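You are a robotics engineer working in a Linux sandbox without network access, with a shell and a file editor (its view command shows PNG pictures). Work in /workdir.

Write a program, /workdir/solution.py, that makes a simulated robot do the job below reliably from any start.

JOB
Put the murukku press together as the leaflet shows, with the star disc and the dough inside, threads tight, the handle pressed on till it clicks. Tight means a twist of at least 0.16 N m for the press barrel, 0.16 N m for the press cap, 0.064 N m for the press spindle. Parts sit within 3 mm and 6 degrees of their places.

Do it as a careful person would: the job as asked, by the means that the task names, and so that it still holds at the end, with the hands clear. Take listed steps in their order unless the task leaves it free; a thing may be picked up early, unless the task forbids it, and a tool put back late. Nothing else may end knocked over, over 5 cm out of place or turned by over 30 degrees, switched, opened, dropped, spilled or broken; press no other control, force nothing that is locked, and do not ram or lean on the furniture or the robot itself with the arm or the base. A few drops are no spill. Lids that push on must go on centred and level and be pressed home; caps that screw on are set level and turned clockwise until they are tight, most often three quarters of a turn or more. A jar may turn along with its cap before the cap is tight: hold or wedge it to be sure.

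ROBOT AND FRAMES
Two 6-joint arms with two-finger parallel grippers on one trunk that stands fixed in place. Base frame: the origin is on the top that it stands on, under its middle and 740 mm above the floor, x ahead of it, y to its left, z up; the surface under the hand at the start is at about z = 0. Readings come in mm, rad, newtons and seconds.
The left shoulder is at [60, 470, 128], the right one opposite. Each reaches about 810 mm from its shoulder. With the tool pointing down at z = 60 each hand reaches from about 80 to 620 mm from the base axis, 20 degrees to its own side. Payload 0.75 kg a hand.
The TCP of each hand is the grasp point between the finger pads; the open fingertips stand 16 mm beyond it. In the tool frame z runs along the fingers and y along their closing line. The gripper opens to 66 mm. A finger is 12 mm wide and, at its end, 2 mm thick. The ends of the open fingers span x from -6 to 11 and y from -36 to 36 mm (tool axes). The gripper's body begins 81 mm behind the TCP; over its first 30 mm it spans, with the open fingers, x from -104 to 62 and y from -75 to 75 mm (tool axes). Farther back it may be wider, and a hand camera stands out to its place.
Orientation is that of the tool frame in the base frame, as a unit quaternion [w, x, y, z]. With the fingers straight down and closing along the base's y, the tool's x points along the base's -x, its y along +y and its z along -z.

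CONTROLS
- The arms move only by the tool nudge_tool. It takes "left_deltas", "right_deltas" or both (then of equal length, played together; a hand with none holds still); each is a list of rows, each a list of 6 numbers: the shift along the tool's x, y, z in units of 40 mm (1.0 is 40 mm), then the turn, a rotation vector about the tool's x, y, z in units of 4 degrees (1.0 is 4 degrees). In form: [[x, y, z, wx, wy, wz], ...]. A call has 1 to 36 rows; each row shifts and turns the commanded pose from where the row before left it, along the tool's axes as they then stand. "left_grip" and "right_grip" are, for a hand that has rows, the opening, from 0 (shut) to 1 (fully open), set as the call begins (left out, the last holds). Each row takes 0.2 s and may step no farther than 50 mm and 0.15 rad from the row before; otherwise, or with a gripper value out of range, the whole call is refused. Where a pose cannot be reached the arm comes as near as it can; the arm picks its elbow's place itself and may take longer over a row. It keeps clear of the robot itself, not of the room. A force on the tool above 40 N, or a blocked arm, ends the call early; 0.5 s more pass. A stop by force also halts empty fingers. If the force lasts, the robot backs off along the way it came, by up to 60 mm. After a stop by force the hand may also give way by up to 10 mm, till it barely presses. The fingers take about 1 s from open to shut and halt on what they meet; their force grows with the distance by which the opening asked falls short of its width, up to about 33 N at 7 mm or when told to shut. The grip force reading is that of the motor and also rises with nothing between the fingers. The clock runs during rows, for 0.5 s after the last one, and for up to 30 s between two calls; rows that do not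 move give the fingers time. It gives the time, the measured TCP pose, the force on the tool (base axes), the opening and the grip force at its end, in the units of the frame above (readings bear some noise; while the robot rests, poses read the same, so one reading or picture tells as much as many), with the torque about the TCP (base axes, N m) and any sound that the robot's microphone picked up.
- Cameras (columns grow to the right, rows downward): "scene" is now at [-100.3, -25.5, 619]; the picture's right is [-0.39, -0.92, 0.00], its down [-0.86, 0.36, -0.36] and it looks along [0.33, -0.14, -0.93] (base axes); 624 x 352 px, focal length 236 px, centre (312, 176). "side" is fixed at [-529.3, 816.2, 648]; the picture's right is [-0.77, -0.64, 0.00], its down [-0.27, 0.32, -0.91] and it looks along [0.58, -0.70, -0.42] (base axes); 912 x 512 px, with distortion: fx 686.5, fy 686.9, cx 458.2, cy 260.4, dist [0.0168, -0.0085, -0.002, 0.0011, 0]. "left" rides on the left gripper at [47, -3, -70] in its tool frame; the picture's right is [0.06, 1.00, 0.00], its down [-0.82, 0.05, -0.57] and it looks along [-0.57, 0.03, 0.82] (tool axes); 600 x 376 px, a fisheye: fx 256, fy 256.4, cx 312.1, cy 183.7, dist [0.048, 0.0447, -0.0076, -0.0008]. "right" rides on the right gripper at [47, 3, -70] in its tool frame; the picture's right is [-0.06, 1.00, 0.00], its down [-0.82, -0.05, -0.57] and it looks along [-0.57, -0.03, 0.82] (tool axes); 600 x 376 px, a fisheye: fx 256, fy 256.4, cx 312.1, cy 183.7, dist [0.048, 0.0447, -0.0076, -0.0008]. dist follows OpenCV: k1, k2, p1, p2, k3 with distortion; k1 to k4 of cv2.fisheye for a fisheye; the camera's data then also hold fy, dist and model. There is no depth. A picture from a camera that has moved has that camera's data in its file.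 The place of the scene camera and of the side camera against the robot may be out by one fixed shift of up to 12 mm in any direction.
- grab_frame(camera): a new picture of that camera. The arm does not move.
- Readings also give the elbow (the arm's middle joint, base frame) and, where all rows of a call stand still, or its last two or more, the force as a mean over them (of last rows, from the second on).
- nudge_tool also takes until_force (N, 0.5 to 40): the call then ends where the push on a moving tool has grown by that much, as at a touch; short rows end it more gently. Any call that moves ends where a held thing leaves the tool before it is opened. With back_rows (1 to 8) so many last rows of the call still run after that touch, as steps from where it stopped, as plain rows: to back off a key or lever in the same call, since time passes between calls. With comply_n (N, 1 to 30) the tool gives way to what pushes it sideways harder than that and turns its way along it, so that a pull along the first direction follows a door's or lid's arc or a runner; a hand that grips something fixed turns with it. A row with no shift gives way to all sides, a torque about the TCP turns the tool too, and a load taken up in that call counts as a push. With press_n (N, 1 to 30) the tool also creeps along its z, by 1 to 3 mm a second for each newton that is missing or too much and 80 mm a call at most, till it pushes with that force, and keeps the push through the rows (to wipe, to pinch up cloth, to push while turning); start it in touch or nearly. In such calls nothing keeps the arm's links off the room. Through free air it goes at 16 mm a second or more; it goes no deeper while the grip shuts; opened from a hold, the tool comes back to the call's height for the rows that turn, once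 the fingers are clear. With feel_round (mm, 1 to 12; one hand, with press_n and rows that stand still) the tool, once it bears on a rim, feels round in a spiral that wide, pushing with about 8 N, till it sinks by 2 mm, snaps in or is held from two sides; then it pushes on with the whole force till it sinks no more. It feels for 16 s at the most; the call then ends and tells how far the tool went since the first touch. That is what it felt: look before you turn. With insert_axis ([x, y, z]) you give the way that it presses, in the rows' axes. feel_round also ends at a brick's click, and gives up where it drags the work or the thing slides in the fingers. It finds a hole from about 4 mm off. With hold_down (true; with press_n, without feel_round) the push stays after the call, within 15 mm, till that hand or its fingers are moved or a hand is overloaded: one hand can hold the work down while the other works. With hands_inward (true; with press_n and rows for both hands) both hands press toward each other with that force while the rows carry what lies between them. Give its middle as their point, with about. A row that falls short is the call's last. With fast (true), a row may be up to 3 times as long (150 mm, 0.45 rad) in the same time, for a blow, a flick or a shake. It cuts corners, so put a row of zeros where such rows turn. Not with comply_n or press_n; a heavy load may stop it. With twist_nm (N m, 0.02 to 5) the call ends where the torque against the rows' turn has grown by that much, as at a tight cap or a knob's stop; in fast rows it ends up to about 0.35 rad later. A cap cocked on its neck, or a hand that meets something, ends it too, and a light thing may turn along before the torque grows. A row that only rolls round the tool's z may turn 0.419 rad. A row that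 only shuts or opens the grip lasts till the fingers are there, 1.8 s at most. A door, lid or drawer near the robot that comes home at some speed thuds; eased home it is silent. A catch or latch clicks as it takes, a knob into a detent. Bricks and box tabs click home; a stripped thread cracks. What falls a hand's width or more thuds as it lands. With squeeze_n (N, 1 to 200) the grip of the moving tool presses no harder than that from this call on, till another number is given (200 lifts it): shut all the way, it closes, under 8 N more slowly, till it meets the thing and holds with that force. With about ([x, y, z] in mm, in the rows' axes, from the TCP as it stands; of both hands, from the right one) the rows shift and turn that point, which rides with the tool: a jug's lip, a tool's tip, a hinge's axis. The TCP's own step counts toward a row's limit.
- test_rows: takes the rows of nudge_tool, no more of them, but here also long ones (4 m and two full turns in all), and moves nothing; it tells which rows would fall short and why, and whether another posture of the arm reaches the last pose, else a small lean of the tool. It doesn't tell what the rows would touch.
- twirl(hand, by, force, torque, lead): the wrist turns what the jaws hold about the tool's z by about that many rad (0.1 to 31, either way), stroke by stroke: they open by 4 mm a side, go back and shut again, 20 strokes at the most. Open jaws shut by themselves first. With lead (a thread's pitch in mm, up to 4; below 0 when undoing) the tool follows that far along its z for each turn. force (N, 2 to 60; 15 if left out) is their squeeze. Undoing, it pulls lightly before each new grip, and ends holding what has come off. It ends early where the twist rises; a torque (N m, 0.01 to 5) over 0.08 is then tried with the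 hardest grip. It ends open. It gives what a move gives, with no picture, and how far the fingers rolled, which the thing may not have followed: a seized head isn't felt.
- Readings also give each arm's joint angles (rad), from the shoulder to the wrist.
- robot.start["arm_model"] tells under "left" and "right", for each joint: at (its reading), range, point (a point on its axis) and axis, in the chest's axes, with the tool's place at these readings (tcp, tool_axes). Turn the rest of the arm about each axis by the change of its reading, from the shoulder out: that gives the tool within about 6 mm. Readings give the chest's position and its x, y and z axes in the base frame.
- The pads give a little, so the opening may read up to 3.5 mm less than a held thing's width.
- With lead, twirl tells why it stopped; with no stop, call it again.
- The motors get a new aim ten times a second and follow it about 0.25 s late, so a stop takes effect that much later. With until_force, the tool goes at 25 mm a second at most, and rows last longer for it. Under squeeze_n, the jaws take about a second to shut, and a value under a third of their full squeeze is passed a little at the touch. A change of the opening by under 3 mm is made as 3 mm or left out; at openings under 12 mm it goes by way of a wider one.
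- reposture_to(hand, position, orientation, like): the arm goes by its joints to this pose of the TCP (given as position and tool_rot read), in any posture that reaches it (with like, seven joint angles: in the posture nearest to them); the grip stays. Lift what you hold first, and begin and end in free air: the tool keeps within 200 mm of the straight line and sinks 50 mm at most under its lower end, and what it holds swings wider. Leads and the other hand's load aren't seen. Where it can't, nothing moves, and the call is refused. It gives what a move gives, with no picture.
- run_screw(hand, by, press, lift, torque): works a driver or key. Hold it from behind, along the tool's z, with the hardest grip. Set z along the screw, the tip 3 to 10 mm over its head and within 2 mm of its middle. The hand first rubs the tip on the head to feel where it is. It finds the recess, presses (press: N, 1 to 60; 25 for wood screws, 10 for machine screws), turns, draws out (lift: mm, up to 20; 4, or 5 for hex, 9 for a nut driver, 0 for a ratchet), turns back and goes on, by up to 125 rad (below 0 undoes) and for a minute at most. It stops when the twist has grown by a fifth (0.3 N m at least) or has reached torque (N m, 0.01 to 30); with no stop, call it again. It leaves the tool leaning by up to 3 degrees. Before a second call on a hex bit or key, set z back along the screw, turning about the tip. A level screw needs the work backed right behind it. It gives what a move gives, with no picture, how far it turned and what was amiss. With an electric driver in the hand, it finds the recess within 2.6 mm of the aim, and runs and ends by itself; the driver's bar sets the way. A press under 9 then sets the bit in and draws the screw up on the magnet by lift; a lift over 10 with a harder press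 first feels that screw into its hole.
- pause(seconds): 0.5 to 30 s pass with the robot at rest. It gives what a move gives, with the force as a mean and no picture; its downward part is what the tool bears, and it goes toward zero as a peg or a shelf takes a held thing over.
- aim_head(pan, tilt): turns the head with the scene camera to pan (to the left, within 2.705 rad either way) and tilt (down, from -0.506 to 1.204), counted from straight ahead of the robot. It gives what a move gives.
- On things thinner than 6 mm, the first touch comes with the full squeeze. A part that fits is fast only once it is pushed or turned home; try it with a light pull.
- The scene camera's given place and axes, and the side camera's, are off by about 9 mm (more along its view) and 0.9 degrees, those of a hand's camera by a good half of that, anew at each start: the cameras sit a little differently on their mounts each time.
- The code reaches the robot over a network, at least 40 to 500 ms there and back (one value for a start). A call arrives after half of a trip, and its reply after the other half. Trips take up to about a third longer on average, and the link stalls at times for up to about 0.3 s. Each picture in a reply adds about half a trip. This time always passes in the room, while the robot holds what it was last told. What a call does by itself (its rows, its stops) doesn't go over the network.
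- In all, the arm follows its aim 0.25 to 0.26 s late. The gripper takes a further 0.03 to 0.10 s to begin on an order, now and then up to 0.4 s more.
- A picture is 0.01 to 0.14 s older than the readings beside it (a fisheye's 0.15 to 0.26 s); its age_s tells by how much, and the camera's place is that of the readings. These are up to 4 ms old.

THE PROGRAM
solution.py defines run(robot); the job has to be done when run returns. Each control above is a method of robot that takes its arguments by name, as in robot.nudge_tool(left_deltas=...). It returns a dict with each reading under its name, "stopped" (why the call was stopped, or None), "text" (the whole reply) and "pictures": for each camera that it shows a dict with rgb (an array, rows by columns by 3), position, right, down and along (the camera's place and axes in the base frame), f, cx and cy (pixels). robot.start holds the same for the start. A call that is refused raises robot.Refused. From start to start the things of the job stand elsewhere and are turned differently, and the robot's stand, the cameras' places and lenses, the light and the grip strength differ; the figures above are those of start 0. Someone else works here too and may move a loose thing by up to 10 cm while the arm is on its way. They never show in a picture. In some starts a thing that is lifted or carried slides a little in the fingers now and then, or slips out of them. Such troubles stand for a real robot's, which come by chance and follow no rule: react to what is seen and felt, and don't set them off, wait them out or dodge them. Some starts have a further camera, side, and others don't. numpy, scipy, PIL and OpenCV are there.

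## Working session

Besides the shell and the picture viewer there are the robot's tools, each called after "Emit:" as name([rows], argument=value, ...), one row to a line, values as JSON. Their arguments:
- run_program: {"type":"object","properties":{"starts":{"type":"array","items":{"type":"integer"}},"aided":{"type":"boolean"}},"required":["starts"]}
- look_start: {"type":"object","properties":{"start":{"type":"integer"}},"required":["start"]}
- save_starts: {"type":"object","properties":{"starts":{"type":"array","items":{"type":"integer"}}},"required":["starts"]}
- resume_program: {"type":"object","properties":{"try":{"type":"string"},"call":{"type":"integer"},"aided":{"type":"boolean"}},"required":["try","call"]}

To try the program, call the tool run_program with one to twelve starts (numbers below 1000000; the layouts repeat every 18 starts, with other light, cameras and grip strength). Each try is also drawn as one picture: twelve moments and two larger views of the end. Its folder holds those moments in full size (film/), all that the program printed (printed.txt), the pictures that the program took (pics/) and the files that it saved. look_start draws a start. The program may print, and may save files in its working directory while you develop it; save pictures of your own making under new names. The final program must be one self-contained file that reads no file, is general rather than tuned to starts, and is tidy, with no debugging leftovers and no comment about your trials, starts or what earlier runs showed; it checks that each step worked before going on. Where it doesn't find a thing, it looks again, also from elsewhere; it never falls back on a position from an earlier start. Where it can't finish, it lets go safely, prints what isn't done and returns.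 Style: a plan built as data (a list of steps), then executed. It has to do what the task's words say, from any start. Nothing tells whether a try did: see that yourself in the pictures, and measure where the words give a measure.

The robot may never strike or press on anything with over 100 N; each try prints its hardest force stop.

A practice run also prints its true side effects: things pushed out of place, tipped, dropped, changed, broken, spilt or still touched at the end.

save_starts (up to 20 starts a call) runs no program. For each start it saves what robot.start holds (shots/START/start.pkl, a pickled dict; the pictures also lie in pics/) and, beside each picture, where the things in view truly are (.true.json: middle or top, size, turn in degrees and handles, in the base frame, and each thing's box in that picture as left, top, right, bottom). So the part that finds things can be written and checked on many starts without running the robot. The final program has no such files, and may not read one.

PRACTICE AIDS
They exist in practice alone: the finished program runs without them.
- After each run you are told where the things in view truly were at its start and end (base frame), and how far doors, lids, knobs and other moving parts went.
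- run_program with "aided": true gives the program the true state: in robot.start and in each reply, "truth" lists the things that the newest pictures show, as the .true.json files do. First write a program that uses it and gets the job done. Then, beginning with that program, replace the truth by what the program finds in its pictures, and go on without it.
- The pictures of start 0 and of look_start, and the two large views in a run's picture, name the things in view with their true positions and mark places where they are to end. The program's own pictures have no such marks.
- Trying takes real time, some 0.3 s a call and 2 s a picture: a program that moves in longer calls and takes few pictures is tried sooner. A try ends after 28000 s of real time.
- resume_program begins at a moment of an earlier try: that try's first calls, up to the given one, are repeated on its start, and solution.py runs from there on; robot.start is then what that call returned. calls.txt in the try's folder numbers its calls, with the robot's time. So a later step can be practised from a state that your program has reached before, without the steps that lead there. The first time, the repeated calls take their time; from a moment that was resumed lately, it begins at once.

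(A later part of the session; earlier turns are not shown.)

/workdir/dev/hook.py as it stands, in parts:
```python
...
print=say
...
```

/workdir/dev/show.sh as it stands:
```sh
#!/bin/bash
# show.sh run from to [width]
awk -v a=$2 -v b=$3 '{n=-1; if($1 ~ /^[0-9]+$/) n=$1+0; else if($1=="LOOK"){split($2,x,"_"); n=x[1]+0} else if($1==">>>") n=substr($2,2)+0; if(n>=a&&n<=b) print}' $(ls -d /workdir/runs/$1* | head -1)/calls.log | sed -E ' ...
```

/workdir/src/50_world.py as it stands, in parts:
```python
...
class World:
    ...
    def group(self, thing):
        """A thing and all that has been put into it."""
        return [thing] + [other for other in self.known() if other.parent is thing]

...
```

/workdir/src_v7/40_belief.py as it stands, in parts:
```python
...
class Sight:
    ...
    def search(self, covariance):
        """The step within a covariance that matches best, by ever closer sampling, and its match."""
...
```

Emit:
run_program(starts=[61,205,54,55,56,57], aided=true)

```text
start 61: the program ran to its end; ended at 1792 s after 817 calls; force stops 0; side effects: none; picture: runs/046_start61/film.png
truly, at the start (base frame, mm): press foot ring middle [111.0, -32.0, 12.0], turned -115.0 degrees; star disc middle [-32.0, 216.0, 28.0], turned -100.0 degrees; roll of dough middle [272.0, 318.0, 40.0], turned -103.0 degrees; press piston middle [-9.0, -157.0, 16.0], turned -120.0 degrees; press barrel middle [80.0, 126.0, 53.0], turned -85.0 degrees; press cap middle [-4.0, -250.0, 13.0], turned -113.0 degrees; press spindle middle [123.0, -159.0, 63.0], turned -98.0 degrees; press handle middle [108.0, -273.0, 28.0], turned -98.0 degrees; murukku press leaflet middle [304.0, -102.0, 133.0], turned -90.0 degrees; steel saucer middle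 [272.0, 318.0, 6.0], turned -103.0 degrees; spindle holder middle [113.0, -233.0, 19.0], turned -98.0 degrees
truly, at the end (base frame, mm): press foot ring middle [105.0, -35.0, 12.0], turned -68.0 degrees; star disc middle [105.0, -35.0, 6.0], turned -67.0 degrees; roll of dough middle [105.0, -35.0, 42.0], turned -120.0 degrees; press piston middle [104.0, -35.0, 93.0], turned -114.0 degrees; press barrel middle [105.0, -35.0, 60.0], turned 40.0 degrees; press cap middle [105.0, -35.0, 115.0], turned 1.0 degrees; press spindle middle [105.0, -35.0, 160.0], turned 69.0 degrees; press handle middle [105.0, -35.0, 214.0], turned -70.0 degrees; spindle holder middle [113.0, -236.0, 19.0], turned -98.0 degrees; steel saucer middle [272.0, 318.0, 6.0], turned -103.0 degrees; murukku press leaflet middle [305.0, -102.0, 133.0], turned -90.0 degrees; fine-hole disc middle [-17.0, 297.0, 28.0], turned -100.0 degrees; disc holder middle [-32.0, 216.0, 13.0], turned -100.0 degrees; ribbon disc middle [-46.0, 134.0, 28.0], turned -100.0 degrees
@112 set the barrel into the ring: TEST DROP barrel d=12 h=4 -> barr@112 [164, 85] yaw-165 z-8 t90 ring@112 [121, -31] yaw-55 z0 t0
@279 put the dough into the barrel: TEST DROP dough d=13 h=3 -> doug@279 [107, -45] yaw-141 z90 t51 ring@279 [116, -34] yaw-60 z0 t0
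@423 put the piston onto the dough: TEST DROP piston d=16 h=7 -> pist@423 [129, -24] yaw-136 z112 t0 ring@423 [115, -34] yaw-64 z0 t0
@505 set the cap onto the barrel: TEST DROP cap d=8 h=16 -> cap@505 [48, -108] yaw-26 z-2 t176 ring@505 [115, -33] yaw-63 z0 t0
@547 set the cap onto the barrel: the left arm cannot reach [ 95.  82. 258.]
@817 The press is assembled.

start 205: the program ran to its end; ended at 2905 s after 900 calls; force stops 0; side effects: none; picture: runs/046_start205/film.png
truly, at the start (base frame, mm): press foot ring middle [111.0, -32.0, 12.0], turned -115.0 degrees; star disc middle [-32.0, 216.0, 28.0], turned -100.0 degrees; roll of dough middle [272.0, 318.0, 40.0], turned -103.0 degrees; press piston middle [-9.0, -157.0, 16.0], turned -120.0 degrees; press barrel middle [80.0, 126.0, 53.0], turned -85.0 degrees; press cap middle [-4.0, -250.0, 13.0], turned -113.0 degrees; press spindle middle [123.0, -159.0, 63.0], turned -98.0 degrees; press handle middle [108.0, -273.0, 28.0], turned -98.0 degrees; murukku press leaflet middle [304.0, -102.0, 133.0], turned -90.0 degrees; steel saucer middle [272.0, 318.0, 6.0], turned -103.0 degrees; spindle holder middle [113.0, -233.0, 19.0], turned -98.0 degrees; fine-hole disc middle [-17.0, 297.0, 28.0], turned -100.0 degrees
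truly, at the end (base frame, mm): press foot ring middle [112.0, -32.0, 12.0], turned -81.0 degrees; star disc middle [112.0, -32.0, 6.0], turned -65.0 degrees; roll of dough middle [45.0, -116.0, 19.0], turned -17.0 degrees; press piston middle [-9.0, -157.0, 16.0], turned -120.0 degrees; press barrel middle [112.0, -32.0, 60.0], turned 88.0 degrees; press cap middle [-4.0, -250.0, 13.0], turned -113.0 degrees; press spindle middle [123.0, -159.0, 63.0], turned -98.0 degrees; press handle middle [108.0, -273.0, 28.0], turned -98.0 degrees; steel saucer middle [272.0, 318.0, 6.0], turned -103.0 degrees; spindle holder middle [113.0, -233.0, 19.0], turned -98.0 degrees; murukku press leaflet middle [310.0, -104.0, 133.0], turned -91.0 degrees; fine-hole disc middle [-17.0, 297.0, 28.0], turned -100.0 degrees; disc holder middle [-32.0, 216.0, 13.0], turned -100.0 degrees; ribbon disc middle [-46.0, 134.0, 28.0], turned -100.0 degrees
@28 stand the ring where both hands reach it: no room for the right hand
@29 stand the ring where both hands reach it: no room for the right hand
@30 stand the ring where both hands reach it: no room for the right hand
@31 stand the ring where both hands reach it: no room for the right hand
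@141 set the barrel into the ring: TEST DROP barrel d=15 h=10 -> barr@141 [111, -36] yaw-92 z14 t4 ring@141 [120, -38] yaw-69 z0 t0
@179 set the barrel into the ring: the left hand met something
@324 put the dough into the barrel: TEST DROP dough d=15 h=17 -> doug@324 [109, -19] yaw-158 z94 t72 ring@324 [112, -32] yaw-81 z0 t0
@402 put the dough into the barrel: the dough is nowhere to be seen
@493 put the dough into the barrel: the dough is nowhere to be seen
@552 put the dough into the barrel: the dough is nowhere to be seen
@623 put the dough into the barrel: the dough is nowhere to be seen
@700 put the dough into the barrel: the dough is nowhere to be seen
@756 put the dough into the barrel: the dough is nowhere to be seen
@818 put the dough into the barrel: the dough is nowhere to be seen
@853 put the dough into the barrel: the dough slipped out of the left hand
@894 put the dough into the barrel: the dough is not where it was
@900 Not done: put the dough into the barrel; have the dough stand in the middle; put the piston onto the

start 54: the program ran to its end; ended at 1663 s after 824 calls; force stops 0; side effects: mp dough was dropped, not set down; mp barrel was dropped, not set down; picture: runs/046_start54/film.png
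truly, at the start (base frame, mm): press foot ring middle [119.0, -76.0, 12.0], turned -119.0 degrees; star disc middle [66.0, 207.0, 28.0], turned -91.0 degrees; roll of dough middle [239.0, 274.0, 40.0], turned -86.0 degrees; press piston middle [68.0, -217.0, 16.0], turned -105.0 degrees; press barrel middle [179.0, 141.0, 53.0], turned -104.0 degrees; press cap middle [5.0, -296.0, 13.0], turned -81.0 degrees; press spindle middle [261.0, -247.0, 63.0], turned -103.0 degrees; press handle middle [235.0, -359.0, 28.0], turned -103.0 degrees; murukku press leaflet middle [423.0, 53.0, 133.0], turned -90.0 degrees; spindle holder middle [244.0, -320.0, 19.0], turned -103.0 degrees; steel saucer middle [239.0, 274.0, 6.0], turned -86.0 degrees; ribbon disc middle [65.0, 124.0, 28.0], turned -91.0 degrees; disc holder middle [66.0, 207.0, 13.0], turned -91.0 degrees; fine-hole disc middle [68.0, 290.0, 28.0], turned -91.0 degrees
truly, at the end (base frame, mm): press foot ring middle [105.0, -28.0, 12.0], turned -123.0 degrees; star disc middle [106.0, -28.0, 6.0], turned -70.0 degrees; roll of dough middle [105.0, -29.0, 42.0], turned -11.0 degrees; press piston middle [105.0, -28.0, 93.0], turned -110.0 degrees; press barrel middle [105.0, -28.0, 60.0], turned -176.0 degrees; press cap middle [105.0, -28.0, 115.0], turned -160.0 degrees; press spindle middle [105.0, -28.0, 160.0], turned 30.0 degrees; press handle middle [105.0, -28.0, 214.0], turned -124.0 degrees; steel saucer middle [239.0, 274.0, 6.0], turned -86.0 degrees; fine-hole disc middle [68.0, 290.0, 28.0], turned -91.0 degrees; spindle holder middle [244.0, -321.0, 19.0], turned -103.0 degrees; disc holder middle [66.0, 207.0, 13.0], turned -91.0 degrees; ribbon disc middle [64.0, 124.0, 28.0], turned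 -91.0 degrees; murukku press leaflet middle [423.0, 53.0, 133.0], turned -90.0 degrees
@120 set the barrel into the ring: TEST DROP barrel d=11 h=17 -> barr@120 [225, -179] yaw-49 z-10 t90 ring@120 [120, -35] yaw-119 z0 t0
@159 set the barrel into the ring: the barrel cannot be made out
@170 set the barrel into the ring: the barrel cannot be made out
@182 set the barrel into the ring: the barrel cannot be made out
@189 set the barrel into the ring: the barrel slipped out of the right hand
@336 put the dough into the barrel: TEST DROP dough d=23 h=14 -> doug@336 [78, 44] yaw-14 z-6 t90 ring@336 [112, -34] yaw-126 z0 t0
@461 put the piston onto the dough: TEST DROP piston d=20 h=9 -> pist@461 [117, -14] yaw-105 z112 t0 ring@461 [107, -34] yaw-121 z0 t0
@549 set the cap onto the barrel: TEST DROP cap d=5 h=16 -> cap@549 [24, -74] yaw-132 z0 t180 ring@549 [107, -34] yaw-120 z0 t0
@573 set the cap onto the barrel: the cap cannot be made out
@596 set the cap onto the barrel: the right arm fell short
@824 The press is assembled.

start 55: the program ran to its end; ended at 1520 s after 697 calls; force stops 0; side effects: none; picture: runs/046_start55/film.png
truly, at the start (base frame, mm): press foot ring middle [113.0, -11.0, 12.0], turned -106.0 degrees; star disc middle [30.0, 237.0, 28.0], turned -95.0 degrees; roll of dough middle [325.0, 174.0, 40.0], turned -81.0 degrees; press piston middle [40.0, -187.0, 16.0], turned -79.0 degrees; press barrel middle [223.0, 17.0, 53.0], turned -96.0 degrees; press cap middle [67.0, -269.0, 13.0], turned -88.0 degrees; press spindle middle [159.0, -195.0, 63.0], turned -78.0 degrees; press handle middle [183.0, -308.0, 28.0], turned -78.0 degrees; murukku press leaflet middle [416.0, -160.0, 133.0], turned -96.0 degrees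; steel saucer middle [325.0, 174.0, 6.0], turned -81.0 degrees; spindle holder middle [174.0, -268.0, 19.0], turned -78.0 degrees; ribbon disc middle [23.0, 154.0, 28.0], turned -95.0 degrees; disc holder middle [30.0, 237.0, 13.0], turned -95.0 degrees; fine-hole disc middle [37.0, 319.0, 28.0], turned -95.0 degrees
truly, at the end (base frame, mm): press foot ring middle [148.0, 11.0, 12.0], turned -81.0 degrees; star disc middle [148.0, 10.0, 6.0], turned 65.0 degrees; roll of dough middle [149.0, 8.0, 42.0], turned -82.0 degrees; press piston middle [151.0, 8.0, 114.0], turned -98.0 degrees; press barrel middle [148.0, 11.0, 60.0], turned -68.0 degrees; press cap middle [67.0, -269.0, 13.0], turned -88.0 degrees; press spindle middle [159.0, -195.0, 63.0], turned -78.0 degrees; press handle middle [183.0, -308.0, 28.0], turned -78.0 degrees; spindle holder middle [174.0, -268.0, 19.0], turned -78.0 degrees; fine-hole disc middle [37.0, 319.0, 28.0], turned -95.0 degrees; disc holder middle [30.0, 237.0, 13.0], turned -95.0 degrees; steel saucer middle [325.0, 174.0, 6.0], turned -81.0 degrees; murukku press leaflet middle [416.0, -160.0, 133.0], turned -96.0 degrees; ribbon disc middle [23.0, 154.0, 28.0], turned -95.0 degrees
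@65 set the barrel into the ring: the barrel slipped out of the left hand
@125 set the barrel into the ring: TEST DROP barrel d=7 h=16 -> barr@125 [114, -13] yaw-123 z13 t5 ring@125 [113, -11] yaw-106 z0 t0
@271 put the dough into the barrel: TEST DROP dough d=18 h=8 -> doug@271 [121, -21] yaw-129 z89 t58 ring@271 [113, -11] yaw-110 z0 t0
@356 put the dough into the barrel: the dough is nowhere to be seen
@470 put the piston onto the dough: TEST DROP piston d=6 h=10 -> pist@470 [112, -14] yaw-135 z80 t70 ring@470 [111, -10] yaw-109 z0 t0
@507 put the piston onto the dough: the fingers missed the piston
@526 put the piston onto the dough: the fingers missed the piston
@550 put the piston onto the dough: the fingers missed the piston
@571 put the piston onto the dough: the fingers missed the piston
@590 put the piston onto the dough: the fingers missed the piston
@612 put the piston onto the dough: the fingers missed the piston
@637 put the piston onto the dough: the fingers missed the piston
@668 put the piston onto the dough: the fingers missed the piston
@693 put the piston onto the dough: the fingers missed the piston
@697 Not done: put the piston onto the dough; set the cap onto the barrel; tighten the cap; set the spind

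start 56: the program ran to its end; ended at 1095 s after 535 calls; force stops 0; side effects: none; picture: runs/046_start56/film.png
truly, at the start (base frame, mm): press foot ring middle [133.0, -65.0, 12.0], turned -95.0 degrees; star disc middle [-15.0, 236.0, 28.0], turned -84.0 degrees; roll of dough middle [285.0, 163.0, 40.0], turned -80.0 degrees; press piston middle [-72.0, -80.0, 16.0], turned -114.0 degrees; press barrel middle [84.0, 66.0, 53.0], turned -84.0 degrees; press cap middle [63.0, -304.0, 13.0], turned -98.0 degrees; press spindle middle [206.0, -186.0, 63.0], turned -98.0 degrees; press handle middle [189.0, -300.0, 28.0], turned -98.0 degrees; murukku press leaflet middle [406.0, -158.0, 133.0], turned -82.0 degrees; steel saucer middle [285.0, 163.0, 6.0], turned -80.0 degrees; spindle holder middle [195.0, -260.0, 19.0], turned -98.0 degrees; ribbon disc middle [-7.0, 154.0, 28.0], turned -84.0 degrees; disc holder middle [-15.0, 236.0, 13.0], turned -84.0 degrees
truly, at the end (base frame, mm): press foot ring middle [156.0, -25.0, 12.0], turned -73.0 degrees; star disc middle [156.0, -25.0, 6.0], turned -62.0 degrees; roll of dough middle [157.0, -25.0, 42.0], turned -104.0 degrees; press piston middle [156.0, -24.0, 93.0], turned -167.0 degrees; press barrel middle [156.0, -25.0, 60.0], turned 171.0 degrees; press cap middle [77.0, -54.0, 13.0], turned 163.0 degrees; press spindle middle [206.0, -186.0, 63.0], turned -98.0 degrees; press handle middle [189.0, -300.0, 28.0], turned -98.0 degrees; spindle holder middle [195.0, -260.0, 19.0], turned -98.0 degrees; steel saucer middle [285.0, 163.0, 6.0], turned -80.0 degrees; murukku press leaflet middle [406.0, -158.0, 133.0], turned -82.0 degrees; fine-hole disc middle [-24.0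, 319.0, 28.0], turned -84.0 degrees; disc holder middle [-15.0, 236.0, 13.0], turned -84.0 degrees; ribbon disc middle [-7.0, 154.0, 28.0], turned -84.0 degrees
@115 set the barrel into the ring: TEST DROP barrel d=10 h=7 -> barr@115 [140, -27] yaw-73 z12 t5 ring@115 [136, -25] yaw-95 z0 t0
@133 set the barrel into the ring: neither hand can get at the barrel
@193 set the barrel into the ring: the barrel did not go in
@298 put the dough into the barrel: TEST DROP dough d=8 h=15 -> doug@298 [126, -30] yaw-147 z7 t0 ring@298 [125, -29] yaw-111 z0 t0
@341 put the piston onto the dough: TEST DROP piston d=14 h=13 -> pist@341 [146, -28] yaw128 z112 t0 ring@341 [125, -29] yaw-111 z0 t0
@398 set the cap onto the barrel: the cap is not where it was
@426 set the cap onto the barrel: TEST DROP cap d=6 h=6 -> cap@426 [117, -31] yaw23 z97 t18 ring@426 [125, -29] yaw-111 z0 t0
@470 tighten the cap: the fingers missed the cap
@488 tighten the cap: the cap is not where it was
@495 tighten the cap: the ring is not where it was
@500 tighten the cap: the ring is not where it was
@505 tighten the cap: the ring is not where it was
@510 tighten the cap: the ring is not where it was
@515 tighten the cap: the ring is not where it was
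@520 tighten the cap: the ring is not where it was
@525 tighten the cap: the ring is not where it was
@530 tighten the cap: the ring is not where it was
@535 Not done: tighten the cap; set the spindle into the cap; tighten the spindle; set the handle onto th

start 57: the program ran to its end; ended at 2015 s after 805 calls; force stops 0; side effects: none; picture: runs/046_start57/film.png
truly, at the start (base frame, mm): press foot ring middle [128.0, -50.0, 12.0], turned -119.0 degrees; star disc middle [-23.0, 195.0, 28.0], turned -93.0 degrees; roll of dough middle [249.0, 226.0, 40.0], turned -81.0 degrees; press piston middle [14.0, -170.0, 16.0], turned -53.0 degrees; press barrel middle [246.0, 67.0, 53.0], turned -115.0 degrees; press cap middle [66.0, -296.0, 13.0], turned -79.0 degrees; press spindle middle [203.0, -189.0, 63.0], turned -65.0 degrees; press handle middle [251.0, -293.0, 28.0], turned -65.0 degrees; murukku press leaflet middle [461.0, -68.0, 133.0], turned -97.0 degrees; spindle holder middle [235.0, -257.0, 19.0], turned -65.0 degrees; steel saucer middle [249.0, 226.0, 6.0], turned -81.0 degrees; ribbon disc middle [-28.0, 112.0, 28.0], turned -93.0 degrees; disc holder middle [-23.0, 195.0, 13.0], turned -93.0 degrees; fine-hole disc middle [-18.0, 278.0, 28.0], turned -93.0 degrees
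truly, at the end (base frame, mm): press foot ring middle [168.0, -31.0, 12.0], turned 75.0 degrees; star disc middle [168.0, -31.0, 6.0], turned -66.0 degrees; roll of dough middle [171.0, -31.0, 42.0], turned 134.0 degrees; press piston middle [168.0, -32.0, 93.0], turned -43.0 degrees; press barrel middle [168.0, -31.0, 60.0], turned 0.0 degrees; press cap middle [168.0, -31.0, 115.0], turned 77.0 degrees; press spindle middle [168.0, -31.0, 160.0], turned 105.0 degrees; press handle middle [168.0, -31.0, 214.0], turned -106.0 degrees; spindle holder middle [235.0, -258.0, 19.0], turned -65.0 degrees; steel saucer middle [250.0, 229.0, 6.0], turned -79.0 degrees; fine-hole disc middle [-18.0, 278.0, 28.0], turned -93.0 degrees; disc holder middle [-23.0, 195.0, 13.0], turned -93.0 degrees; ribbon disc middle [-28.0, 112.0, 28.0], turned -93.0 degrees; murukku press leaflet middle [461.0, -68.0, 133.0], turned -97.0 degrees
@20 stand the ring where both hands reach it: the ring is not where it was
@121 set the barrel into the ring: TEST DROP barrel d=19 h=4 -> barr@121 [195, -19] yaw-130 z13 t5 ring@121 [172, -29] yaw79 z0 t0
@303 put the dough into the barrel: TEST DROP dough d=17 h=18 -> doug@303 [183, -27] yaw-76 z94 t60 ring@303 [169, -31] yaw75 z0 t0
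@425 put the piston onto the dough: TEST DROP piston d=21 h=13 -> pist@425 [97, -14] yaw-90 z-9 t90 ring@425 [168, -32] yaw75 z0 t0
@536 set the cap onto the barrel: TEST DROP cap d=5 h=3 -> cap@536 [215, -132] yaw12 z-2 t176 ring@536 [172, -34] yaw73 z0 t0
@805 The press is assembled.
```

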